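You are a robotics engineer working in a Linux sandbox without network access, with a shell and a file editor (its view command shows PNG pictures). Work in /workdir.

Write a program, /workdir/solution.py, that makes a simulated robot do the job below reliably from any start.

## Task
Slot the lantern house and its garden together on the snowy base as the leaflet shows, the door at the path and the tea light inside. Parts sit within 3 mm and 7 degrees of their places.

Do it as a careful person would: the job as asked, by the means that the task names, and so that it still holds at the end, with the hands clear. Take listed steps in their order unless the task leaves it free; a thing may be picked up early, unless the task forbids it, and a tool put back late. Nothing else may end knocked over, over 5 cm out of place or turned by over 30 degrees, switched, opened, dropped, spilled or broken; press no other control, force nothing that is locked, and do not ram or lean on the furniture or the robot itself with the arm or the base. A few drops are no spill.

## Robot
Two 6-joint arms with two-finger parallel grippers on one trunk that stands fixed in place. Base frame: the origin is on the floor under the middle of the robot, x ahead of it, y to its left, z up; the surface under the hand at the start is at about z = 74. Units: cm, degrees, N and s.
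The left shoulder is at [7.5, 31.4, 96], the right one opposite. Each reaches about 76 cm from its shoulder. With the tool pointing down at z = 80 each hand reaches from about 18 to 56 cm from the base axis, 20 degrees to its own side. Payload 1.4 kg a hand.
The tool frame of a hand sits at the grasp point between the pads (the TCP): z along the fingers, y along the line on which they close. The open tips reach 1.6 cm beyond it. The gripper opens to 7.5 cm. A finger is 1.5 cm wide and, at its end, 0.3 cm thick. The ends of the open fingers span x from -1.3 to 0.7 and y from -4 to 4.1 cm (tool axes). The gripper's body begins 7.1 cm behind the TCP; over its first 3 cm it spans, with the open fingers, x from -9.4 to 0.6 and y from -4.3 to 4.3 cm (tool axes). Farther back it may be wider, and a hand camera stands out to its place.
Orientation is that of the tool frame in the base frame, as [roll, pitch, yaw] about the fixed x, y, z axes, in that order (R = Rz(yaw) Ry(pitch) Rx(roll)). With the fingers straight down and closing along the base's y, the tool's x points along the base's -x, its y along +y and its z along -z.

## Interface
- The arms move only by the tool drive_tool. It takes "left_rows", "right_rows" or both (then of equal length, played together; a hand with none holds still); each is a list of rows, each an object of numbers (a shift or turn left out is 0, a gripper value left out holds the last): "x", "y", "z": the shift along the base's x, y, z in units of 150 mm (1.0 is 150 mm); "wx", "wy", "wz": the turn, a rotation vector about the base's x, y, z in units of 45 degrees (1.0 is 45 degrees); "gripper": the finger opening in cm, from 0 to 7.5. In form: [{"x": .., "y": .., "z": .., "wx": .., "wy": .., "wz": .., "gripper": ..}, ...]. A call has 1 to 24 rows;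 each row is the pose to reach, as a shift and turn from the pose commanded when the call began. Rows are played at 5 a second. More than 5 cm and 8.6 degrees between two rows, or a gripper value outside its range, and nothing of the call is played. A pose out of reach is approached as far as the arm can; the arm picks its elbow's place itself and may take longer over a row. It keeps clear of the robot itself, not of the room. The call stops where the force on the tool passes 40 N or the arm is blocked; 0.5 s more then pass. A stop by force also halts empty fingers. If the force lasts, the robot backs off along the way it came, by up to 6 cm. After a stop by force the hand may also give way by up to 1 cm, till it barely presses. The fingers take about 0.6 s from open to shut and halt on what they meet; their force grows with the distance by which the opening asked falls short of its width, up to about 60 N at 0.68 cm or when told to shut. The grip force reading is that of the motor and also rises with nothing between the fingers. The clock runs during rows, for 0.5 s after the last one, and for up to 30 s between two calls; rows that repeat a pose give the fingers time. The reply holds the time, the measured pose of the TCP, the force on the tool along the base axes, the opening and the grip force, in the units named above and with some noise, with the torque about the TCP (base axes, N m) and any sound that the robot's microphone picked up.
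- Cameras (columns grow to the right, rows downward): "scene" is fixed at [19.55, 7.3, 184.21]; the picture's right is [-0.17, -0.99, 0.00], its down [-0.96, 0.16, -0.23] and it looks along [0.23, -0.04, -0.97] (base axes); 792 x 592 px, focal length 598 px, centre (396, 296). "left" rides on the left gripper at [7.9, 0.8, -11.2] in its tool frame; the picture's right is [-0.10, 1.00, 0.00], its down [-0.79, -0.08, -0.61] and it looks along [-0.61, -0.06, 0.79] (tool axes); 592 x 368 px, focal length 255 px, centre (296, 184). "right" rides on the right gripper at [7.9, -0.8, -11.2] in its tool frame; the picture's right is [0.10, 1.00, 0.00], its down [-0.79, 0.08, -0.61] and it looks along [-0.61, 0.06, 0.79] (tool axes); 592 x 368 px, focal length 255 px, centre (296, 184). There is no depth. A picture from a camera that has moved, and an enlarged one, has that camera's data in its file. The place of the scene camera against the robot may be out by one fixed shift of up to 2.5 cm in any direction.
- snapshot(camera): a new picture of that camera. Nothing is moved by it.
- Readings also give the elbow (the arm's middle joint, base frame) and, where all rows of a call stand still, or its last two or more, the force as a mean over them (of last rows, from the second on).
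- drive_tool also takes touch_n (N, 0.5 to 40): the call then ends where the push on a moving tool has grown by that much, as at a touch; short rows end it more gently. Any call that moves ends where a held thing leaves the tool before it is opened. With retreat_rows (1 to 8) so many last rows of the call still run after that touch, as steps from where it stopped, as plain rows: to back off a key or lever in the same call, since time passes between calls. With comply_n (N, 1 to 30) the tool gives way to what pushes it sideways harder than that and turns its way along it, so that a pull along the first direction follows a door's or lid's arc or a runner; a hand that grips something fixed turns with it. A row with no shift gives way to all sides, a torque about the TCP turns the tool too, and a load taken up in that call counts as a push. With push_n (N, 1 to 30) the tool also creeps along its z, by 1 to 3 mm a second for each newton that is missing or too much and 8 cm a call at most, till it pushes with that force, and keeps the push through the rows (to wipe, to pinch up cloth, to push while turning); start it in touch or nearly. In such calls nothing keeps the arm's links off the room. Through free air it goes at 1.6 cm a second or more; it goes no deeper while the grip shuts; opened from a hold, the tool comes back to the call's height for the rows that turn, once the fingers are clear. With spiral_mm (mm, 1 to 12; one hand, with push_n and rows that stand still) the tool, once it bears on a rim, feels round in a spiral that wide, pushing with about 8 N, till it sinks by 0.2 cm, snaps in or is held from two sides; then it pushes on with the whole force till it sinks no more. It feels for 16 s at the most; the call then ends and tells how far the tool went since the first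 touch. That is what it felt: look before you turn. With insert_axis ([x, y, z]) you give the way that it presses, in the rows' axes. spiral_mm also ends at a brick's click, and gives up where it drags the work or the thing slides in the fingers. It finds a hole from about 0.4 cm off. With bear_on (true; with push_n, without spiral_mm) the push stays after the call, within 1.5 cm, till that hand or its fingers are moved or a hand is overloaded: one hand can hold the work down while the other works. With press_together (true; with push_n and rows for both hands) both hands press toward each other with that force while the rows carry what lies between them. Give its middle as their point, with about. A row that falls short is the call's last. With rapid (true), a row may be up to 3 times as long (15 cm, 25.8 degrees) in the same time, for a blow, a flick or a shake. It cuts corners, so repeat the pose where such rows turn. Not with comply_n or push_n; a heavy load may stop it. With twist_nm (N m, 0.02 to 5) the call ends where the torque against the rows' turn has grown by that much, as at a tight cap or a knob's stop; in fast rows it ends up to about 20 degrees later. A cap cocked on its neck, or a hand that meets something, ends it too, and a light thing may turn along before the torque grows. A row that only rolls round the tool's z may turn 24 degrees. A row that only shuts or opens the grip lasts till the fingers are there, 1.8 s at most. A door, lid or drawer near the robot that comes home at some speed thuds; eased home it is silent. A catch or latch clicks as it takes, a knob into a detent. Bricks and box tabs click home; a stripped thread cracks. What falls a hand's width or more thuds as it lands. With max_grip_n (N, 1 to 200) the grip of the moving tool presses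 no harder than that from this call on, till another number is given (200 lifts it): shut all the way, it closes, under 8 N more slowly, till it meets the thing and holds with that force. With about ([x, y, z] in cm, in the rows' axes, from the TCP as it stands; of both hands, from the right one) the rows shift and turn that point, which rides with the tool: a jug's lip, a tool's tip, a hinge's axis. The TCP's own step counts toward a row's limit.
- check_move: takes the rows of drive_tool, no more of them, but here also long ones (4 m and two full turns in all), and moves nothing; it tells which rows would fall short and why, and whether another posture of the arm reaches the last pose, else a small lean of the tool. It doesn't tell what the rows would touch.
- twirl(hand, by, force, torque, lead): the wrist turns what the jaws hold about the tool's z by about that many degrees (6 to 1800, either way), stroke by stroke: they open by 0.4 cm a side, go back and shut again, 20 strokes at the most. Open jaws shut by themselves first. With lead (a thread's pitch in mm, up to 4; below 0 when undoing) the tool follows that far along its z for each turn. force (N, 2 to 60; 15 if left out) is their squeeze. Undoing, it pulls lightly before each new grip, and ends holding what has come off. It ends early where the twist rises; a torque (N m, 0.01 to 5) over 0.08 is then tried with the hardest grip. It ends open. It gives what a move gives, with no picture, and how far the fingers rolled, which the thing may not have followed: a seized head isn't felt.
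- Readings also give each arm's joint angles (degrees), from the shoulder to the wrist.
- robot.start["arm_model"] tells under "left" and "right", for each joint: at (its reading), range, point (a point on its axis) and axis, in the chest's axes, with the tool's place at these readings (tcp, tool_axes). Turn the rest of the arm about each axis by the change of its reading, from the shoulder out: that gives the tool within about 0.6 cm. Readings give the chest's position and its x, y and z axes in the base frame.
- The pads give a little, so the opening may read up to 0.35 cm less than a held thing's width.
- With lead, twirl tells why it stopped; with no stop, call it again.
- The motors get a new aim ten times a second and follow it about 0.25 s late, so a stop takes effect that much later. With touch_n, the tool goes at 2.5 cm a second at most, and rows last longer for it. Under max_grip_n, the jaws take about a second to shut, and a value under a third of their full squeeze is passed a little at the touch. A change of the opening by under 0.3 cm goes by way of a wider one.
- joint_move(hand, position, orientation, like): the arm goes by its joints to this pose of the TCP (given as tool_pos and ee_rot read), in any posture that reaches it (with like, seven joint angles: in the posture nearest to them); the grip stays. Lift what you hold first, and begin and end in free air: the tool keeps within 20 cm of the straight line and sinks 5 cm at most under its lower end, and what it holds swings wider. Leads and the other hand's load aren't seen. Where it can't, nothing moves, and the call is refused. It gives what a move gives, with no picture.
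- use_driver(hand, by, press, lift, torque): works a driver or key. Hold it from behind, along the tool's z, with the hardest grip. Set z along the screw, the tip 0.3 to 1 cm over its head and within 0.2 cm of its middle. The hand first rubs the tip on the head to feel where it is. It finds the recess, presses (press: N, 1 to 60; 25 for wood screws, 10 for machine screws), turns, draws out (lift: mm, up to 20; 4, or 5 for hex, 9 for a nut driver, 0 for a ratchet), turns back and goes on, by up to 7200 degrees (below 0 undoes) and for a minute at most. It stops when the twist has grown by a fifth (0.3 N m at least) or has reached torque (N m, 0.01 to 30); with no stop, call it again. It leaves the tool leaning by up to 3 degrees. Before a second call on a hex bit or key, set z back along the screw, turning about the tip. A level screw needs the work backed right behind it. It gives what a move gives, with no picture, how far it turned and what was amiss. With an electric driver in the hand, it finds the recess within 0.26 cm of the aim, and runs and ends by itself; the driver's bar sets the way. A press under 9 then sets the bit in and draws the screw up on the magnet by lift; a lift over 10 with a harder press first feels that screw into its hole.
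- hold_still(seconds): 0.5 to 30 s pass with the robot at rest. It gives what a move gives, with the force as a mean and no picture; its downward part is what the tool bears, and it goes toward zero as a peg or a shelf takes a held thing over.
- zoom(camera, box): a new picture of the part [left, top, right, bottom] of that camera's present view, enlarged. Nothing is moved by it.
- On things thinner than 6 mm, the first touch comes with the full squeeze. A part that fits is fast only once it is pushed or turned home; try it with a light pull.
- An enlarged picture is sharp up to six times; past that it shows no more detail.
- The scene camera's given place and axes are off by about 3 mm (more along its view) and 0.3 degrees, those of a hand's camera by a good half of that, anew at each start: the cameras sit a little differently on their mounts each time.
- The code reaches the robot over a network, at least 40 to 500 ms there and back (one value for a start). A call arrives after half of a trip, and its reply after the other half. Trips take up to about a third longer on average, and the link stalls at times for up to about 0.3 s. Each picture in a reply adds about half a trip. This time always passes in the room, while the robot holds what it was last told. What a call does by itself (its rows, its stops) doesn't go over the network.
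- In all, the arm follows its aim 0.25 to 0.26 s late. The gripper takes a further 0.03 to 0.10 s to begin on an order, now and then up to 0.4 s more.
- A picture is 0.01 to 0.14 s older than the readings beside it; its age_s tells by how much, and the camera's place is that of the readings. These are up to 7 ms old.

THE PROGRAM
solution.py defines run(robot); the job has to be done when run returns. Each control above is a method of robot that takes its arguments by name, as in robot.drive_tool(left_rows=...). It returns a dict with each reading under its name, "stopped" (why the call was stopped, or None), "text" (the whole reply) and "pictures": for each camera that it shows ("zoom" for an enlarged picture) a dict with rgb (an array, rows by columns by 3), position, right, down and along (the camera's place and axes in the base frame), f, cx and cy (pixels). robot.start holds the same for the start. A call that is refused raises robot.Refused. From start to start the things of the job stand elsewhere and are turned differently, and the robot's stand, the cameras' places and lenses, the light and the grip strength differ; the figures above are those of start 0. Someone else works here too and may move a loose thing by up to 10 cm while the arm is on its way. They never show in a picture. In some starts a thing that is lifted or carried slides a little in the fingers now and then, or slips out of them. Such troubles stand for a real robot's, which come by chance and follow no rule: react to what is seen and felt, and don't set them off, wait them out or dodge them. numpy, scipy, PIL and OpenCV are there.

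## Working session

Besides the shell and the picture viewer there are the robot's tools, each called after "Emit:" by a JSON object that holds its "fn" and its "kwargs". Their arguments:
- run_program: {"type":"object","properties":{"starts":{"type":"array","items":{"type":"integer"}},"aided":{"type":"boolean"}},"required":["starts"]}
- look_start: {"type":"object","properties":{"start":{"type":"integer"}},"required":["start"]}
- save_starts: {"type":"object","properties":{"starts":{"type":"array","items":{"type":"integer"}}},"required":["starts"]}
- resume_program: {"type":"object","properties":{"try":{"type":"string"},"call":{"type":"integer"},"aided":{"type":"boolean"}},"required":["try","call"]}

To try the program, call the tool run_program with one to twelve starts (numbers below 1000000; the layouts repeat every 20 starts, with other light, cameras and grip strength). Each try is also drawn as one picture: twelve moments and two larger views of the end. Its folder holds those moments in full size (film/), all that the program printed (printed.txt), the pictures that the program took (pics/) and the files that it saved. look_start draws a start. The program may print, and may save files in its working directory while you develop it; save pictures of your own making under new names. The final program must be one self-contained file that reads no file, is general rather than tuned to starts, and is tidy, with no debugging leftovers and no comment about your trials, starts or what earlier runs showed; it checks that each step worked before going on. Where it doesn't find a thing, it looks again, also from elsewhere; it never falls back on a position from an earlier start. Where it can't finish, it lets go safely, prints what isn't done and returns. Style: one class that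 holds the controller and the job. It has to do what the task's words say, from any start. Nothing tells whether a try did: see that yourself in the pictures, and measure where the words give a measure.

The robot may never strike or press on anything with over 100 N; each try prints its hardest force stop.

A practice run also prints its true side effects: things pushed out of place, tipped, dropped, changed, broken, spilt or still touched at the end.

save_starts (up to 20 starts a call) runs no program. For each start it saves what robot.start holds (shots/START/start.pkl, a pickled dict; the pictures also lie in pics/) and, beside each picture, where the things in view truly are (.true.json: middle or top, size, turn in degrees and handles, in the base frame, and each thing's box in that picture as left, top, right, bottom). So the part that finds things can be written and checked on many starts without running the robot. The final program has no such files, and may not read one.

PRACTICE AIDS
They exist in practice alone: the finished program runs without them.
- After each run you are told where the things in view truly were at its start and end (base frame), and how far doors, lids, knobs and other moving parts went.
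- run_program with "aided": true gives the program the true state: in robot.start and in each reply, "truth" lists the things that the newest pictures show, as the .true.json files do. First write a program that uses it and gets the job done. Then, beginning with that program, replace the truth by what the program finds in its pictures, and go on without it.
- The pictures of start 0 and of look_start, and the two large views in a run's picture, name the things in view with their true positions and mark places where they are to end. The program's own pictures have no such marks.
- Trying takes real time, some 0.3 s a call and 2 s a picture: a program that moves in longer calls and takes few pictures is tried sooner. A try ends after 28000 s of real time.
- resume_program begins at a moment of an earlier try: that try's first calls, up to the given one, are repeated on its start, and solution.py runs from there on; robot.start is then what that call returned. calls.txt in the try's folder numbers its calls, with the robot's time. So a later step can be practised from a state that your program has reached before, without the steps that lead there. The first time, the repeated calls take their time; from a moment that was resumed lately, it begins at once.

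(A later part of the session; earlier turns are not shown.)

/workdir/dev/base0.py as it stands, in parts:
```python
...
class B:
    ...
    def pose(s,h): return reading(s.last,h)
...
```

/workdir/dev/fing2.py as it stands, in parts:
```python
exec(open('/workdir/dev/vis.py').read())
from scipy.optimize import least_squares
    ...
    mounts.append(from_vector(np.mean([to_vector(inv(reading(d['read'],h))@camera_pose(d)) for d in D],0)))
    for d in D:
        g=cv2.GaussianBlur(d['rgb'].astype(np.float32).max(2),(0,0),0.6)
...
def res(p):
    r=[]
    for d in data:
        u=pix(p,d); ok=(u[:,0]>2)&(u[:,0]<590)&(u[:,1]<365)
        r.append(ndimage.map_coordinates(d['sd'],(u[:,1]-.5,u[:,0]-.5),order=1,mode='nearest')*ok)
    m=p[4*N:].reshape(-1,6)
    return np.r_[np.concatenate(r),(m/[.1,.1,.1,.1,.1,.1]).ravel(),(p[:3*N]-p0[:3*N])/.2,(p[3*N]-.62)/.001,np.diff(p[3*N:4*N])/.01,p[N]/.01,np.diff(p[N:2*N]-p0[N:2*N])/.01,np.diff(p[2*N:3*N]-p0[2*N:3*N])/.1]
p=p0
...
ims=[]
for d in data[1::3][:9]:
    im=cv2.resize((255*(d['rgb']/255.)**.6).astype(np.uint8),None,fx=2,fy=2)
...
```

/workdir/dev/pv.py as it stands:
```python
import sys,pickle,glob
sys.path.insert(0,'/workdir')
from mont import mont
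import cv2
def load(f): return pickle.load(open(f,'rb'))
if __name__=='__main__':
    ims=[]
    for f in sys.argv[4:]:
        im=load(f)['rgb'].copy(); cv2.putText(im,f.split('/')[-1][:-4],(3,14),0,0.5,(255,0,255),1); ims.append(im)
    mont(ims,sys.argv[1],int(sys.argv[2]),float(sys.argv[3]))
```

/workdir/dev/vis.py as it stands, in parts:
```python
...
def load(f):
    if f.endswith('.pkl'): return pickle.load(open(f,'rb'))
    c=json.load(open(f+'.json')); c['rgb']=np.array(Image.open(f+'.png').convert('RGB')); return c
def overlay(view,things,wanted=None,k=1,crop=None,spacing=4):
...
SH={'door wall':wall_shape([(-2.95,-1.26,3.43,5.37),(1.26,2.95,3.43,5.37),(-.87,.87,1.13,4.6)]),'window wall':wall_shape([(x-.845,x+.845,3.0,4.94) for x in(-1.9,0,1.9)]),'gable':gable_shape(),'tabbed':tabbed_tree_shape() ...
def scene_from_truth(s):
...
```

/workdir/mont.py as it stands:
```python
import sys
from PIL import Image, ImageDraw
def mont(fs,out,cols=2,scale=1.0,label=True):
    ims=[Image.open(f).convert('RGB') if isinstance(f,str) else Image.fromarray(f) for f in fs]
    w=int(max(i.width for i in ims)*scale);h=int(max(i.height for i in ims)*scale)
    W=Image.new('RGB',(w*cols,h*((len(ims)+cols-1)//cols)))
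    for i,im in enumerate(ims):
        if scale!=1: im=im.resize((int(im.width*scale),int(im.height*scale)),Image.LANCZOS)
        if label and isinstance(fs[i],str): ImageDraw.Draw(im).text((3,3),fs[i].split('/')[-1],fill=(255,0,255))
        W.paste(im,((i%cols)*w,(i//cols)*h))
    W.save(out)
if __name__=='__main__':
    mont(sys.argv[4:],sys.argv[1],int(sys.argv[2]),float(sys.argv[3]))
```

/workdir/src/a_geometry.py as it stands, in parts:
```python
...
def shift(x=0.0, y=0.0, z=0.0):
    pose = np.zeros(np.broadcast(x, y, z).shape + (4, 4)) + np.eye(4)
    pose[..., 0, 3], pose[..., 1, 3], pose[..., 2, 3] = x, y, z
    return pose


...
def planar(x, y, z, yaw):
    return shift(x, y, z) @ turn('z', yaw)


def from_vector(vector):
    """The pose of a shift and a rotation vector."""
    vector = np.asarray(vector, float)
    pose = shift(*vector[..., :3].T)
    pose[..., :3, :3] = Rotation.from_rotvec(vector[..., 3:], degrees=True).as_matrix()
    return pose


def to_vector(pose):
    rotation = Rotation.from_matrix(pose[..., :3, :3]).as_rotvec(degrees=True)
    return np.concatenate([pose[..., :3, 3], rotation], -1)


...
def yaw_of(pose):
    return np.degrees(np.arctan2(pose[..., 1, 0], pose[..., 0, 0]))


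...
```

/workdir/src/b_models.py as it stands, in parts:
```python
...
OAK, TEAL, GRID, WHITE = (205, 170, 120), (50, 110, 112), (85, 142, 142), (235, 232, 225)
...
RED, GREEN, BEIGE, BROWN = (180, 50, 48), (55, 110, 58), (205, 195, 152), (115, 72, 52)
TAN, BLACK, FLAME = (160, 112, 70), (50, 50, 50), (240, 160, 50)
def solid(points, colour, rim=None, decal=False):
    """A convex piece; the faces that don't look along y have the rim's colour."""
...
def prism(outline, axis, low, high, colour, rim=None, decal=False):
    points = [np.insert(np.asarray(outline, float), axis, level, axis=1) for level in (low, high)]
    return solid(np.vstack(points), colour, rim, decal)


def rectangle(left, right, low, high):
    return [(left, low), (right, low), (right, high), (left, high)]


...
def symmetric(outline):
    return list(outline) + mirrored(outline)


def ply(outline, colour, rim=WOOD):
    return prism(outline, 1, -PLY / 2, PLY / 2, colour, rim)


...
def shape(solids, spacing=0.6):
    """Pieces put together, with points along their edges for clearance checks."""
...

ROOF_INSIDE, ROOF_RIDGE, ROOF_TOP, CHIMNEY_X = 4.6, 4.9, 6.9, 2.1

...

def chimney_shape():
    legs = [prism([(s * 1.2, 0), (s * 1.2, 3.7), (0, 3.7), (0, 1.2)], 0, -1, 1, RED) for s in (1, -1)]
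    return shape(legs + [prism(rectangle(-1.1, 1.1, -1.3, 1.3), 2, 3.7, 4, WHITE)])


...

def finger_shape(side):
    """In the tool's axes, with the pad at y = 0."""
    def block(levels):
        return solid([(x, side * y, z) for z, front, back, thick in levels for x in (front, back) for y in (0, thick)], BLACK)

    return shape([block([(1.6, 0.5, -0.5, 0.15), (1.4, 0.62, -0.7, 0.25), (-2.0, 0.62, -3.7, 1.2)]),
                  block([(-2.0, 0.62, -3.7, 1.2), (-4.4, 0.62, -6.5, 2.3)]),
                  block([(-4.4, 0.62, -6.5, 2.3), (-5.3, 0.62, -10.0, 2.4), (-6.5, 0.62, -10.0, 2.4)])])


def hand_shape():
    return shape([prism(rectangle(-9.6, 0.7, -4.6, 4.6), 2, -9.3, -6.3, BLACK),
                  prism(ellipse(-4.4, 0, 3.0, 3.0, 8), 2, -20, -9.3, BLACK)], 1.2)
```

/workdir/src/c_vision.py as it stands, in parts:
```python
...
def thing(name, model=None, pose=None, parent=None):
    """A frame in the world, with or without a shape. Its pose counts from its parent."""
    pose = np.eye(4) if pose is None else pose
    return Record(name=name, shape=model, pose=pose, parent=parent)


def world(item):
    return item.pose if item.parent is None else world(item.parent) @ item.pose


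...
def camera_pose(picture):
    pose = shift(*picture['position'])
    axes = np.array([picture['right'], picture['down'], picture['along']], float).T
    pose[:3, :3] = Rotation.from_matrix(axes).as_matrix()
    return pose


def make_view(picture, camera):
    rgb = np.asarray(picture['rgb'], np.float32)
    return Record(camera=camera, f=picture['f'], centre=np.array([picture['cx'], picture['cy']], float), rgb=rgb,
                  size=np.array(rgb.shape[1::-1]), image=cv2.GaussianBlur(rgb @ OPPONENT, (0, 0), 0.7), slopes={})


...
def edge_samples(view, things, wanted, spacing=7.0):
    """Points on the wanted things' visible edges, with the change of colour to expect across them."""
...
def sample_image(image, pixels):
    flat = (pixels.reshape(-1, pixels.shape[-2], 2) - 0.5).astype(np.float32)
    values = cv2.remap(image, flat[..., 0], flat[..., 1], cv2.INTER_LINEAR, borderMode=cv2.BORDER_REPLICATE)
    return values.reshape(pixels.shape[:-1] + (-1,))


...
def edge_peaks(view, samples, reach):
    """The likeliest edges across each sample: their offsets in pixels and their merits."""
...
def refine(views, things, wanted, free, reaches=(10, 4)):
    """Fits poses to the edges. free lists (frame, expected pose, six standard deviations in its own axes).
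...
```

View /workdir/pics/a.png

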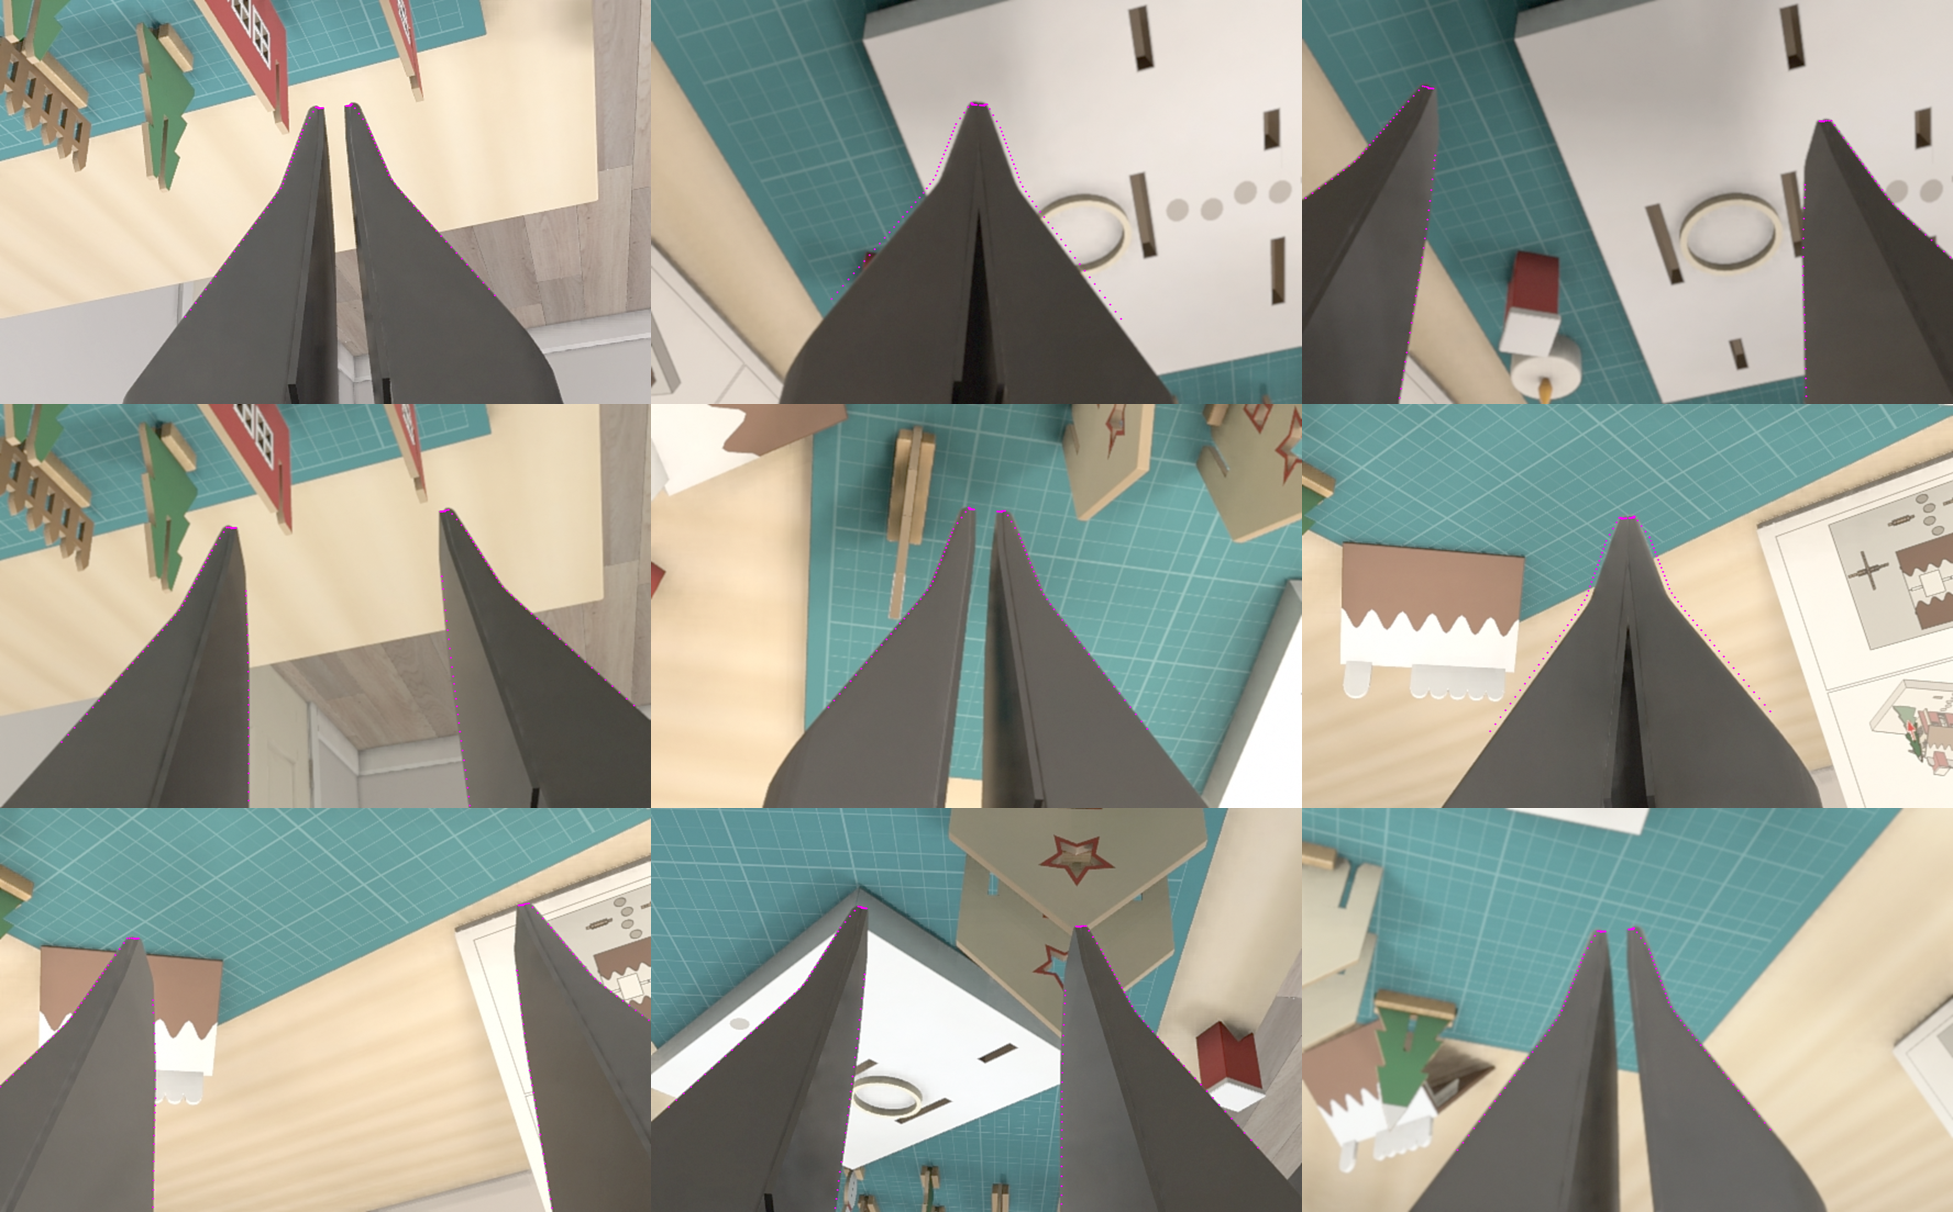

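```bash
cd /workdir; sed -e 's/^Z=np.array.*/Z=np.array([1.6,1.45,0.6,-1.05,-4.0])/' -e 's/^outer0=np.array(\[[^]]*\])/outer0=np.array([.17,.28,.45,.75,2.0])/' -e 's/    for d in D:/    for d in D[1:]:/' -e 's/data\[1::3\]/data[1::2]/' -e 's/np.diff(p\[3\*N:4\*N\])\/.01/np.diff(p[3*N:4*N])\/.001/' dev/fing2.py > dev/fing3.py; python3 dev/fing3.py; ls runs/004_start16 runs/005_start16 runs/006_start16 | tr '\n' ' '
```

```text
[[ 1.6   0.25  0.   -0.58  0.62]
 [ 1.45  0.31  0.03 -0.73  0.58]
 [ 0.6   0.46  0.06 -1.72  0.58]
 [-1.05  0.76  0.14 -3.17  0.58]
 [-4.    2.    0.23 -5.38  0.58]]
[[ 0.04 -0.28 -0.3  -0.08  0.04 -0.01]
 [-0.05  0.16  0.26 -0.02  0.24  0.22]
 [ 0.18 -0.2  -0.02 -0.03  0.32 -0.29]
 [-0.14 -0.07  0.27 -0.03 -0.01  0.09]
 [ 0.15  0.04 -0.19 -0.19 -0.01  0.04]
 [ 0.02  0.12  0.32 -0.07 -0.5  -0.11]
 [ 0.24  0.21  0.09  0.16  0.15 -0.26]
 [-0.43 -0.11  0.07  0.09  0.13  0.  ]]
[[ 0.04 -0.29 -0.3 ]
 [-0.09  0.18  0.22]
 [ 0.12 -0.25 -0.07]
 [-0.13 -0.07  0.27]
 [ 0.15  0.01 -0.19]
 [ 0.11  0.09  0.39]
 [ 0.22  0.2   0.07]
 [-0.46 -0.09  0.05]]
0.24970846104565686
runs/004_start16: 000_battery.pkl 001_gable.pkl 002_gable.pkl 003_folded.pkl 004_chimney.pkl 005_pointed.pkl 006_pointed.pkl 007_base.pkl 008_left.pkl 009_held.pkl 010_leftz.pkl 011_left.pkl 012_left.pkl 013_held.pkl 014_leftz.pkl 015_left.pkl 016_left.pkl 017_held.pkl 018_leftz.pkl 019_left.pkl 020_left.pkl 021_held.pkl 022_leftz.pkl 023_left.pkl 024_left.pkl 025_held.pkl 026_leftz.pkl 027_left.pkl calls.txt film film.png pics printed.txt solution.py  runs/005_start16: 000_battery.pkl 001_gable.pkl 002_gable.pkl 003_chimney.pkl 004_pointed.pkl 005_pointed.pkl 006_base.pkl 007_held.pkl 008_held.pkl 009_held.pkl 010_held.pkl 011_held.pkl 012_held.pkl 013_held.pkl 014_right.pkl 015_right.pkl 016_roof.pkl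 017_roof.pkl 018_roof.pkl 019_roof.pkl calls.txt film film.png pics printed.txt solution.py  runs/006_start16: 000_held.pkl 001_held.pkl 002_held.pkl 003_right.pkl 004_right.pkl 005_right.pkl 006_roof.pkl 007_left.pkl 008_roofl.pkl 009_left.pkl 010_roofl.pkl 011_left.pkl 012_roofl.pkl 013_left.pkl 014_roofl.pkl calls.txt film film.png pics printed.txt solution.py 
```

```bash
cd /workdir; python3 dev/pv.py pics/a.png 4 0.6 runs/004_start16/003_folded.pkl runs/005_start16/01[6-9]_roof.pkl runs/006_start16/006_roof.pkl runs/006_start16/0{08,10,12,14}_roofl.pkl runs/006_start16/00[45]_right.pkl
```

```text
(no output)
```

View /workdir/pics/a.png

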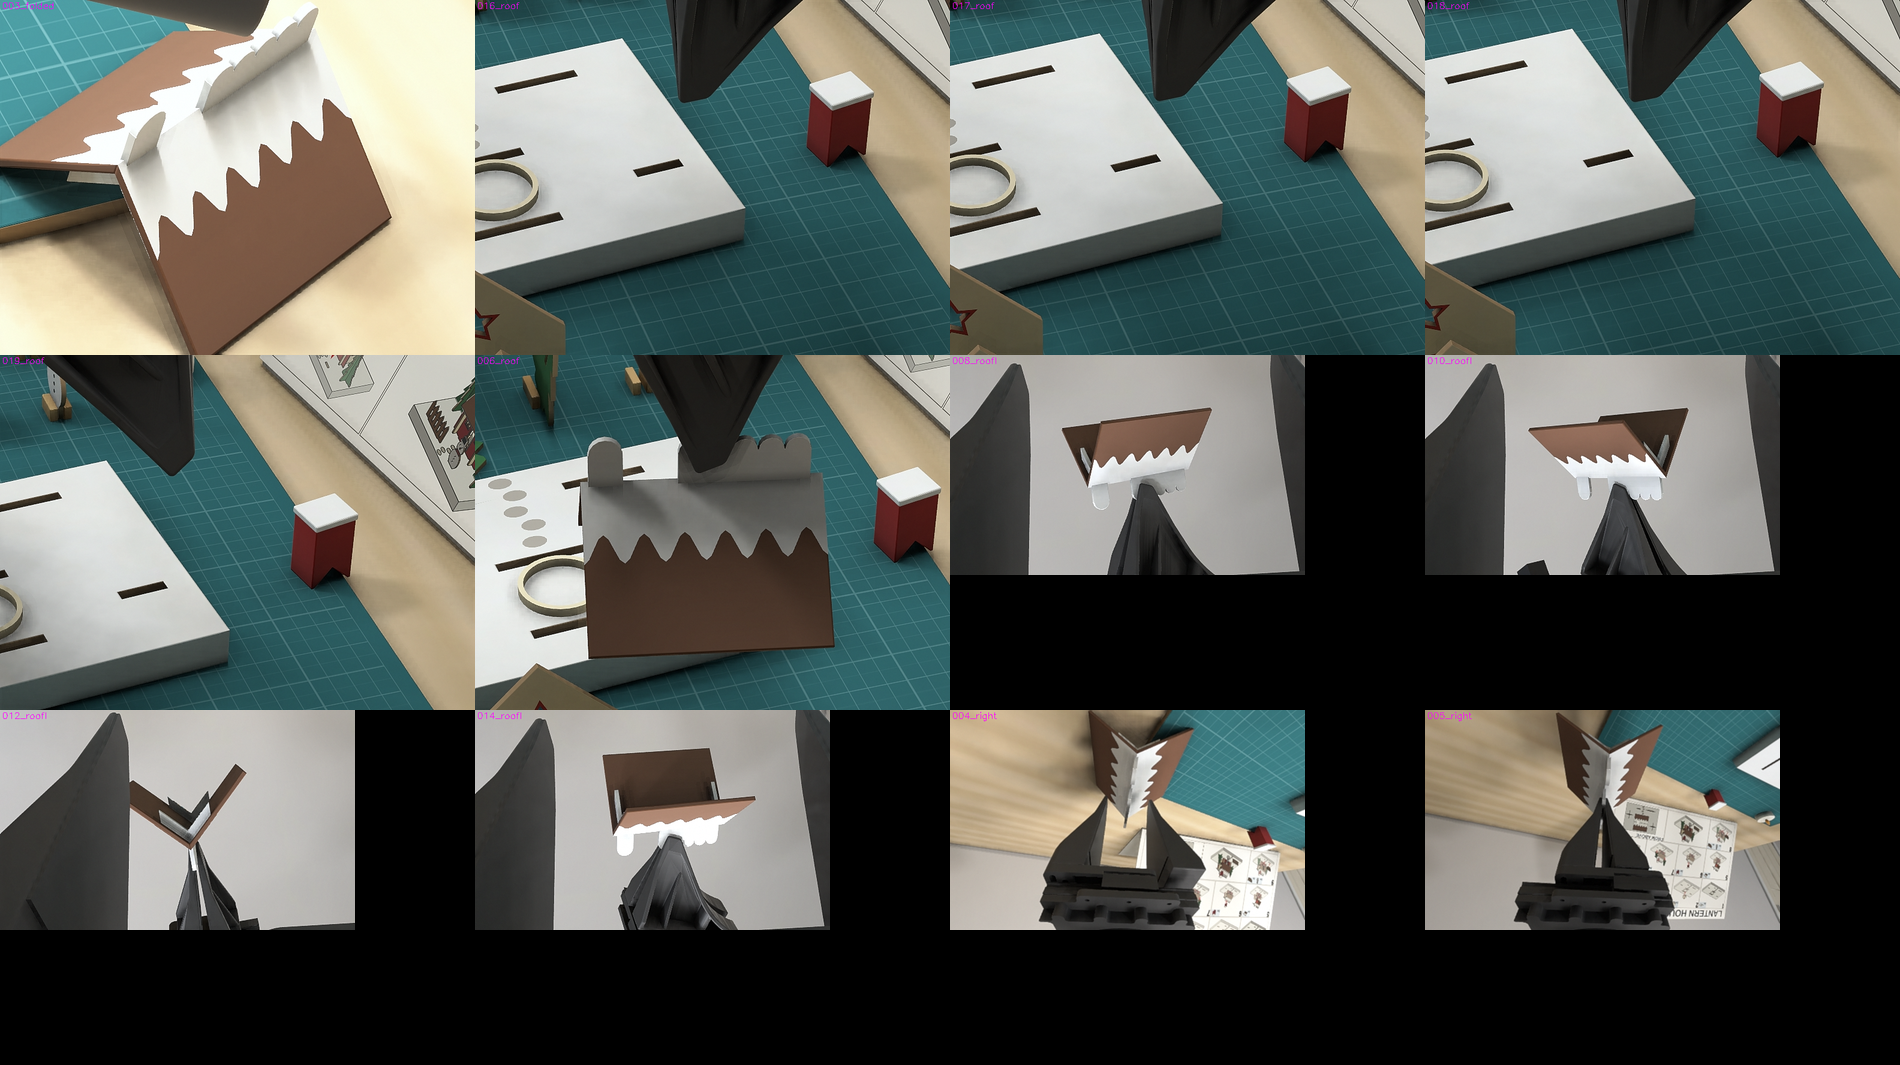

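```bash
cd /workdir; cat > dev/tune.py <<'E'
exec(open('/workdir/dev/vis.py').read())
def pnp(view,pts,px):
    K=np.array([[view.f,0,view.centre[0]],[0,view.f,view.centre[1]],[0,0,1]])
    ok,r,t=cv2.solvePnP(np.array(pts,float),np.array(px,float),K,None,flags=cv2.SOLVEPNP_SQPNP)
    return world(view.camera)@from_vector(np.r_[t.ravel(),np.degrees(r.ravel())])
def score(cases,wide=1.5):
    tot=0;n=0
    for v,th,it in cases:
        s=edge_samples(v,th,[it],3); off,mer=edge_peaks(v,s,6)
        tot+=(s.weight*((mer>0.25)/(1+(off/wide)**2)).max(1)).sum(); n+=s.weight.sum()
    return tot/n
def tune(make,P,cases,steps,rounds=3,spread=[1,1,1,5,5,5],fixed=()):
    for r,st in enumerate(steps):
        sh=make(**P)
        for v,th,it in cases:
            it.shape=sh
            if spread: refine([v],th,[it],[(it,it.pose.copy(),spread)],(10,4) if r==0 else (4,))
        best=score(cases)
        for k in P:
            if k in fixed: continue
            for sg in(1,-1):
                while True:
                    Q=dict(P); Q[k]+=sg*st; sh=make(**Q)
                    for c in cases: c[2].shape=sh
                    s=score(cases)
                    if s>best+1e-4: best=s;P=Q
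                    else: break
        print(round(best,3),{k:round(v,2) for k,v in P.items()})
    sh=make(**P)
    for c in cases: c[2].shape=sh
    return P
E
cat > dev/troof.py <<'E'
exec(open('/workdir/dev/tune.py').read())
def make(ridge,th,ey,top,c0,c1,l0,l1,s0,s1,rx,ry,rd):
    # ridge: outer apex height; th: vertical thickness; ey: outer eave y
    solids=[]
    for s in(1,-1):
        ez=ridge-ey
        solids.append(prism([(0,ridge-th),(0,ridge),(s*ey,ez),(s*(ey-th/2),ez-th/2)],0,-4.7,4.7,BROWN))
        def snow(x,y,s=s): return [(x,s*y,ridge-y+r) for r in(-.01,.005)]
        solids.append(solid(snow(-4.7,0)+snow(4.7,0)+snow(-4.7,s0)+snow(4.7,s0),WHITE,decal=True))
        for x in np.linspace(-4.7,4.7,7):
            P=[]
            for dx,y in((-.68,s0),(.68,s0),(-.12,s1),(.12,s1)): P+=snow(np.clip(x+dx,-4.7,4.7),y)
            solids.append(solid(P,WHITE,decal=True))
        for x in(-rx,rx):
            solids.append(prism([(0,ridge-th),(s*ry,ridge-th-ry),(s*(ry-rd/2),ridge-th-ry-rd/2),(0,ridge-th-rd)],0,x-.1,x+.1,WHITE))
    def lobe(a,b):
        r=(b-a)/2; return ply([(a,ridge-.2),(b,ridge-.2)]+[(a+r+r*np.cos(t),top-r+r*np.sin(t)) for t in np.linspace(0,np.pi,6)],WHITE,WHITE)
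    e=np.linspace(c0,c1,6)
    solids+=[lobe(a,b) for a,b in zip(e,e[1:])]+[lobe(l0,l1)]
    return shape(solids)
P=dict(ridge=4.95,th=.35,ey=4.8,top=6.9,c0=-4.3,c1=.9,l0=3.1,l1=4.4,s0=1.35,s1=2.15,rx=4.15,ry=1.9,rd=.8)
Rg=lambda x:(x*4.7,0,4.95); Ev=lambda x,y:(x*4.7,y*4.8,.15)
C=[('004_start16/003_folded',(0,0),[Rg(1),Rg(-1),Ev(-1,1),Ev(-1,-1),Ev(1,-1)],[(121,167),(314,28),(391,217),(177,31),(-3,160)]),
('006_start16/006_roof',(475,355),[Rg(1),Rg(-1),Ev(1,1),Ev(-1,1),(3.8,0,6.9)],[(581,487),(822,473),(589,656),(834,645),(604,438)]),
('006_start16/008_roofl',(950,355),[Rg(1),Ev(1,-1),Ev(-1,-1),Ev(1,1),Rg(-1)],[(1089,486),(1102,422),(1211,409),(1063,429),(1194,469)]),
('006_start16/010_roofl',(1425,355),[Ev(1,-1),Ev(-1,-1),Rg(-1),Ev(-1,1),Ev(1,1)],[(1529,430),(1623,423),(1666,476),(1688,409),(1600,418)]),
('006_start16/014_roofl',(475,710),[Ev(1,-1),Ev(-1,-1),Rg(1),Ev(1,1),Ev(-1,1)],[(627,809),(755,798),(613,833),(603,756),(709,749)])]
cases=[]
for f,o,pts,px in C:
    d=load(f'/workdir/runs/{f}.pkl'); v=make_view(d,thing('cam',None,camera_pose(d))); it=thing('roof',make(**P),pnp(v,pts,(np.array(px)-o)/.6)); cases.append((v,[it],it))
print(to_vector(cases[0][2].pose),yaw_of(cases[0][2].pose),[t for t in load('/workdir/runs/004_start16/003_folded.pkl')['truth'] if 'roof' in t['name']])
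P=tune(make,P,cases,(.1,.05,.05,.025,.02))
mont([overlay(v,th,k=1 if i<2 else 2,crop=None if i<2 else (100,30,496,326)) for i,(v,th,it) in enumerate(cases)],'pics/a.png',3,.8)
E
time python3 dev/troof.py
```

```text
[  56.76  -21.29   73.9    -0.66    8.12 -158.21] -158.4203562317515 [{'name': 'folded roof', 'centre': [56.3, -24.3, 77.9], 'size': [9.4, 9.6, 6.9], 'yaw': -159.0, 'tilt': 6, 'foot_top_z': [74.0, 81.8]}]
0.493 {'ridge': 4.95, 'th': 0.35, 'ey': 4.8, 'top': 6.8, 'c0': -4.3, 'c1': 1.0, 'l0': 3.2, 'l1': 4.4, 's0': 1.45, 's1': 2.15, 'rx': 4.15, 'ry': 1.9, 'rd': 1.0}
0.52 {'ridge': 4.95, 'th': 0.35, 'ey': 4.8, 'top': 6.75, 'c0': -4.3, 'c1': 1.0, 'l0': 3.15, 'l1': 4.4, 's0': 1.45, 's1': 2.15, 'rx': 4.15, 'ry': 1.9, 'rd': 1.0}
0.52 {'ridge': 4.95, 'th': 0.35, 'ey': 4.8, 'top': 6.75, 'c0': -4.3, 'c1': 1.0, 'l0': 3.2, 'l1': 4.4, 's0': 1.45, 's1': 2.15, 'rx': 4.15, 'ry': 1.9, 'rd': 1.0}
0.527 {'ridge': 4.95, 'th': 0.38, 'ey': 4.8, 'top': 6.75, 'c0': -4.3, 'c1': 1.0, 'l0': 3.18, 'l1': 4.43, 's0': 1.45, 's1': 2.17, 'rx': 4.15, 'ry': 1.9, 'rd': 1.0}
0.537 {'ridge': 4.95, 'th': 0.38, 'ey': 4.8, 'top': 6.75, 'c0': -4.3, 'c1': 0.98, 'l0': 3.18, 'l1': 4.43, 's0': 1.45, 's1': 2.19, 'rx': 4.15, 'ry': 1.9, 'rd': 1.0}
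real	1m1.697s
user	1m57.971s
sys	0m2.278s
```

View /workdir/pics/a.png

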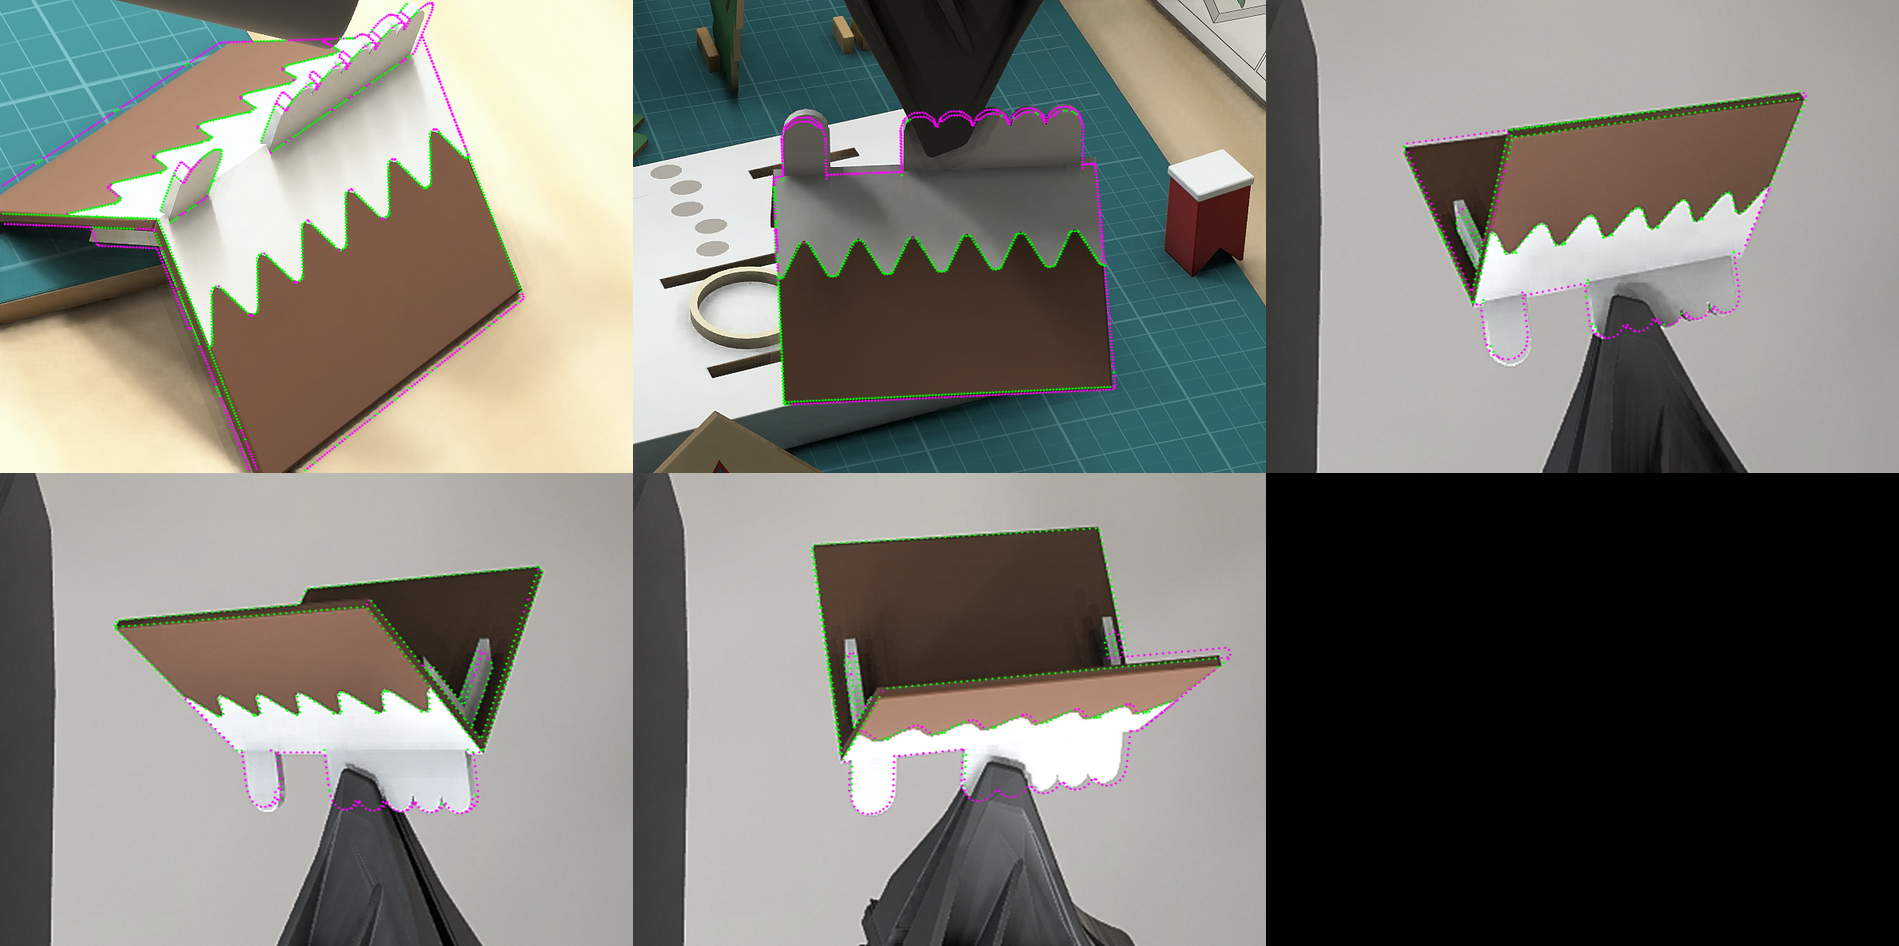

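```bash
cd /workdir; cat >> dev/tune.py <<'E'
_ep=edge_peaks
def agnostic(view,samples,reach):
    steps=np.arange(-reach-2,reach+3.0)
    line=samples.pixels[:,None]+steps[:,None]*samples.normal[:,None]; tangent=samples.normal[:,None,::-1]*(1,-1)
    profile=sum(sample_image(view.image,line+k*tangent) for k in(-1.5,0,1.5))/3
    st=norm((profile[:,2:]-profile[:,:-2])*1.5,axis=-1)
    b,h,a=st[:,:-2],st[:,1:-1],st[:,2:]
    merit=h/(h+15)*((h>=b)&(h>a)); off=steps[2:-2]+np.clip(.5*(b-a)/np.minimum(b-2*h+a,-1e-6),-.5,.5)
    best=np.argsort(-merit,axis=1)[:,:4]
    return np.take_along_axis(off,best,1),np.take_along_axis(merit,best,1)
E
python3 - <<'E'
s=open('/workdir/dev/troof.py').read()
s=s.replace("def make(ridge,th,ey,top,","def make(k,L,ridge,th,ey,top,").replace("ez=ridge-ey","ez=ridge-k*ey").replace("0,-4.7,4.7,BROWN","0,-L,L,BROWN").replace("ridge-y+r","ridge-k*y+r").replace("snow(-4.7,0)+snow(4.7,0)+snow(-4.7,s0)+snow(4.7,s0)","snow(-L,0)+snow(L,0)+snow(-L,s0)+snow(L,s0)").replace("np.linspace(-4.7,4.7,7)","np.linspace(-L,L,7)").replace("np.clip(x+dx,-4.7,4.7)","np.clip(x+dx,-L,L)")
s=s.replace("P=dict(ridge=4.95,th=.35,ey=4.8,top=6.9,c0=-4.3,c1=.9,l0=3.1,l1=4.4,s0=1.35,s1=2.15,rx=4.15,ry=1.9,rd=.8)","P=dict(k=1,L=4.7,ridge=4.95,th=.35,ey=4.7,top=6.9,c0=-4.35,c1=.95,l0=3.15,l1=4.4,s0=1.45,s1=2.15,rx=4.15,ry=2.2,rd=1.0)\nedge_peaks=agnostic")
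s=s.replace("P=tune(make,P,cases,(.1,.05,.05,.025,.02))","P=tune(make,P,cases,(.1,.05,.05,.025,.02,.02,.01),fixed=('L','ridge'))")
open('/workdir/dev/troof.py','w').write(s)
E
OMP_NUM_THREADS=1 python3 dev/troof.py
```

```text
[  56.76  -21.29   73.9    -0.66    8.12 -158.21] -158.4203562317515 [{'name': 'folded roof', 'centre': [56.3, -24.3, 77.9], 'size': [9.4, 9.6, 6.9], 'yaw': -159.0, 'tilt': 6, 'foot_top_z': [74.0, 81.8]}]
0.728 {'k': 1, 'L': 4.7, 'ridge': 4.95, 'th': 0.35, 'ey': 4.7, 'top': 6.8, 'c0': -4.15, 'c1': 0.95, 'l0': 3.05, 'l1': 4.4, 's0': 1.45, 's1': 2.25, 'rx': 4.15, 'ry': 2.2, 'rd': 1.0}
0.756 {'k': 1, 'L': 4.7, 'ridge': 4.95, 'th': 0.35, 'ey': 4.7, 'top': 6.8, 'c0': -4.15, 'c1': 0.95, 'l0': 3.05, 'l1': 4.4, 's0': 1.45, 's1': 2.25, 'rx': 4.1, 'ry': 2.2, 'rd': 1.05}
0.758 {'k': 1, 'L': 4.7, 'ridge': 4.95, 'th': 0.35, 'ey': 4.7, 'top': 6.8, 'c0': -4.15, 'c1': 0.95, 'l0': 3.05, 'l1': 4.4, 's0': 1.45, 's1': 2.25, 'rx': 4.1, 'ry': 2.2, 'rd': 1.05}
0.777 {'k': 1, 'L': 4.7, 'ridge': 4.95, 'th': 0.38, 'ey': 4.7, 'top': 6.78, 'c0': -4.15, 'c1': 0.95, 'l0': 3.05, 'l1': 4.4, 's0': 1.47, 's1': 2.23, 'rx': 4.1, 'ry': 2.18, 'rd': 1.0}
0.781 {'k': 1, 'L': 4.7, 'ridge': 4.95, 'th': 0.38, 'ey': 4.7, 'top': 6.78, 'c0': -4.15, 'c1': 0.95, 'l0': 3.05, 'l1': 4.4, 's0': 1.49, 's1': 2.23, 'rx': 4.12, 'ry': 2.18, 'rd': 1.0}
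0.781 {'k': 1, 'L': 4.7, 'ridge': 4.95, 'th': 0.38, 'ey': 4.7, 'top': 6.78, 'c0': -4.15, 'c1': 0.95, 'l0': 3.07, 'l1': 4.4, 's0': 1.49, 's1': 2.23, 'rx': 4.12, 'ry': 2.18, 'rd': 0.98}
0.789 {'k': 1, 'L': 4.7, 'ridge': 4.95, 'th': 0.39, 'ey': 4.71, 'top': 6.78, 'c0': -4.15, 'c1': 0.95, 'l0': 3.06, 'l1': 4.39, 's0': 1.49, 's1': 2.22, 'rx': 4.12, 'ry': 2.18, 'rd': 0.97}
```

View /workdir/pics/a.png

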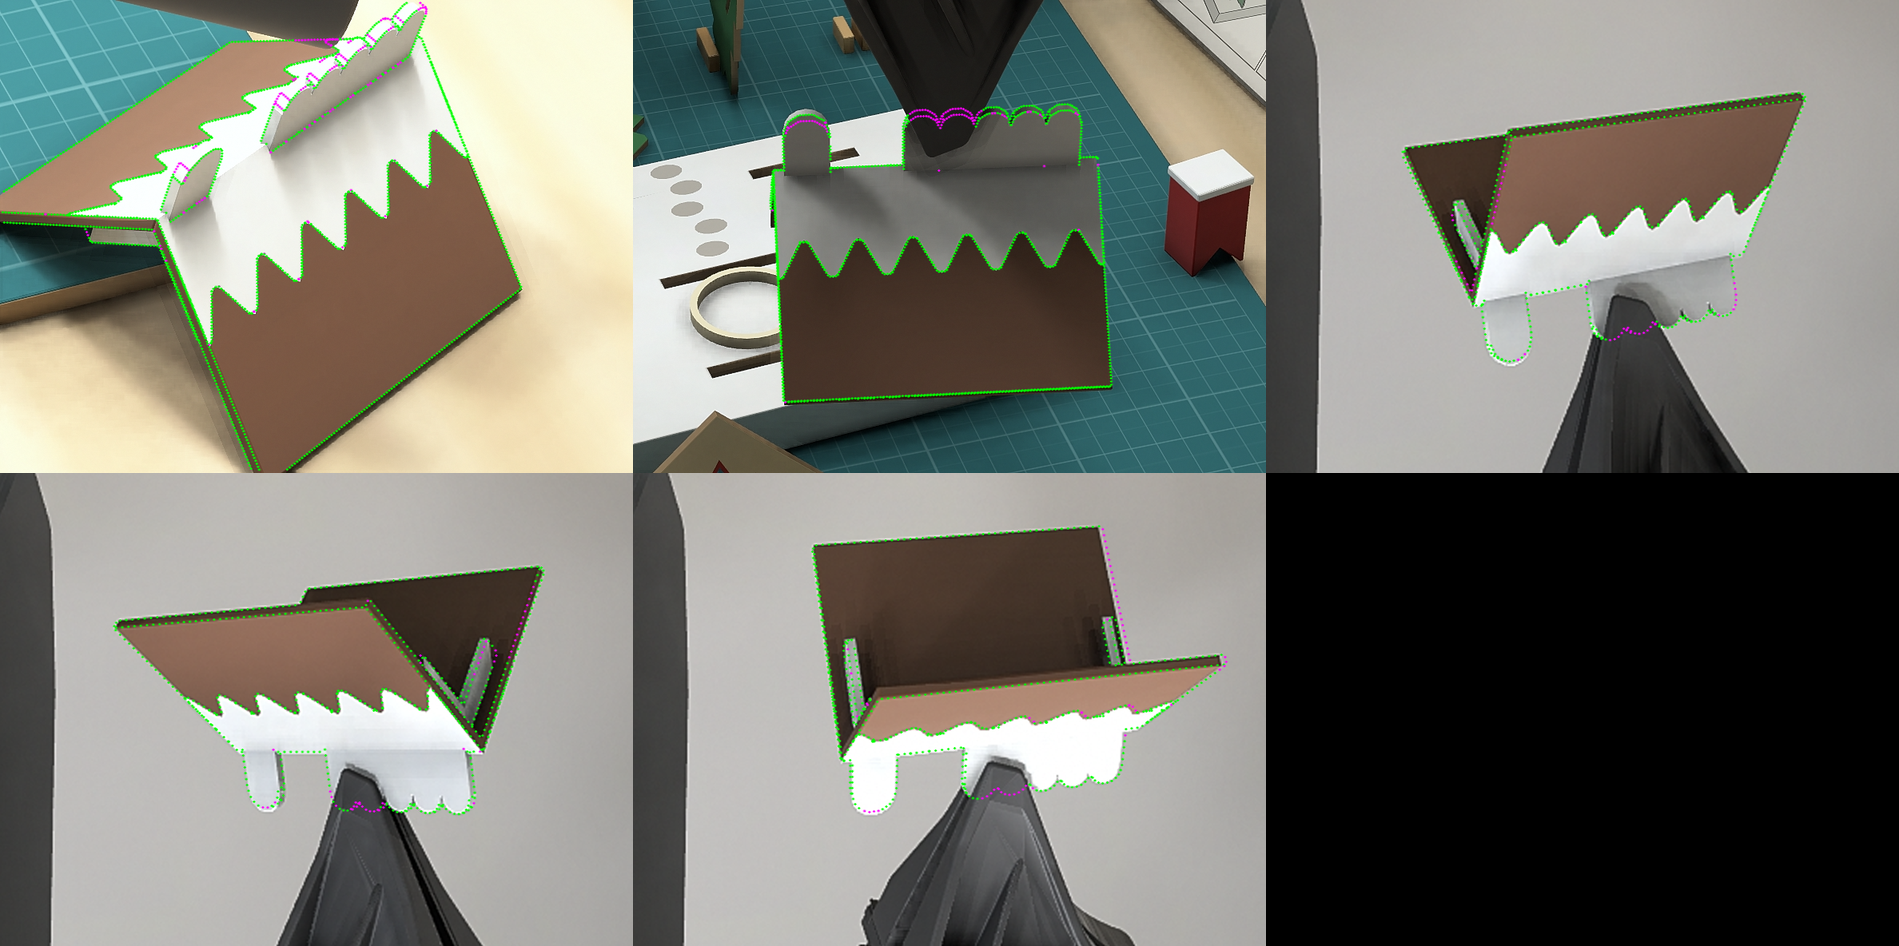

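```bash
cd /workdir; python3 - <<'E'
s=open('/workdir/src/b_models.py').read()
a=s.index("ROOF_INSIDE, ROOF_RIDGE"); b=s.index("def chimney_shape")
s=s[:a]+'''ROOF_INSIDE, ROOF_RIDGE, CHIMNEY_X = 4.6, 5.0, 2.0


def roof_shape():
    """Its origin lies on the table when it stands on its eaves; x runs along the ridge."""
    solids = []
    for s in (1, -1):
        def snow(corners, s=s):
            points = [(np.clip(x, -4.7, 4.7), s * y, ROOF_RIDGE - y + rise) for x, y in corners for rise in (-0.01, 0.005)]
            return solid(points, WHITE, decal=True)

        solids.append(prism([(0, ROOF_INSIDE), (0, ROOF_RIDGE), (s * 4.72, 0.28), (s * 4.52, 0.08)], 0, -4.7, 4.7, BROWN))
        solids.append(snow(rectangle(-4.7, 4.7, 0, 1.49)))
        solids += [snow(np.array(symmetric([(0.68, 1.49), (0.12, 2.22)])) + (x, 0)) for x in np.linspace(-4.7, 4.7, 7)]
        solids += [prism([(0, ROOF_INSIDE), (s * 2.18, 2.42), (s * 1.7, 1.94), (0, 3.64)], 0, x - 0.12, x + 0.12, WHITE)
                   for x in (-4.12, 4.12)]
    for x, radius in [(x, 0.51) for x in np.linspace(-3.64, 0.44, 5)] + [(3.73, 0.67)]:
        top = [(x + radius * np.cos(a), 6.85 - radius + radius * np.sin(a)) for a in np.linspace(0, np.pi, 6)]
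        solids.append(ply([(x - radius, 4.8), (x + radius, 4.8)] + top, WHITE, WHITE))
    return shape(solids)


'''+s[b:]
a=s.index("def finger_shape"); b=s.index("def hand_shape")
s=s[:a]+'''def finger_shape(side):
    """In the tool's axes, with the pad's tip at y = 0."""
    levels = [(1.6, -0.58, 0, 0.24), (1.45, -0.73, 0.02, 0.31), (-1.05, -3.17, 0.13, 0.76), (-4.0, -5.38, 0.23, 2.0),
              (-6.3, -9.0, 0.3, 2.4)]
    rings = [[(x, side * y, z) for x in (0.6, back) for y in (inner, outer)] for z, back, inner, outer in levels]
    return shape([solid(a + b, BLACK) for a, b in zip(rings, rings[1:])])


'''+s[b:]
open('/workdir/src/b_models.py','w').write(s)
E
cat > dev/ov.py <<'E'
exec(open('/workdir/dev/vis.py').read())
FS={s:finger_shape(s) for s in(1,-1)}; HS=hand_shape()
ims=[]
for st,idx in ((15,1),(15,4),(7,34),(22,57)):
    T=scene_from_truth(st%20)
    D=pickle.load(open(f'/workdir/dev/reg_007_start{st}.pkl','rb')); e=[d for d in D if '/%03d_'%idx in d['f']][0]; d=load(e['f'])
    tr=[t for t in d['truth'] if 'leaflet' in t['name']][0]; print(tr)
    T['leaf']=thing('leaf',SH['leaflet'],planar(*tr['centre'][:2],74,tr['yaw']+90)@shift(-tr['size'][1]/2))
    tool=thing('tool',HS,e['true']); cam=thing('cam',None,e['mount'],tool)
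    fing=[thing('f%d'%s,FS[s],shift(y=s*1.0),tool) for s in(1,-1)]
    ims.append(overlay(make_view(d,cam),list(T.values())+[tool]+fing,k=2,spacing=3))
mont(ims,'pics/a.png',2,.85)
E
python3 dev/ov.py
```

```text
{'name': 'lantern house leaflet', 'centre': [69.8, 3.6, 87.3], 'size': [42.0, 19.3, 26.5], 'yaw': -84.0, 'tilt': 0, 'foot_top_z': [74.0, 100.5]}
{'name': 'lantern house leaflet', 'centre': [69.8, 3.6, 87.3], 'size': [42.0, 19.3, 26.5], 'yaw': -84.0, 'tilt': 0, 'foot_top_z': [74.0, 100.5]}
{'name': 'lantern house leaflet', 'centre': [71.5, 6.0, 87.3], 'size': [42.0, 19.3, 26.5], 'yaw': -89.0, 'tilt': 0, 'foot_top_z': [74.0, 100.5]}
{'name': 'lantern house leaflet', 'centre': [69.3, 8.7, 87.3], 'size': [42.0, 19.3, 26.5], 'yaw': -97.0, 'tilt': 0, 'foot_top_z': [74.0, 100.5]}
```

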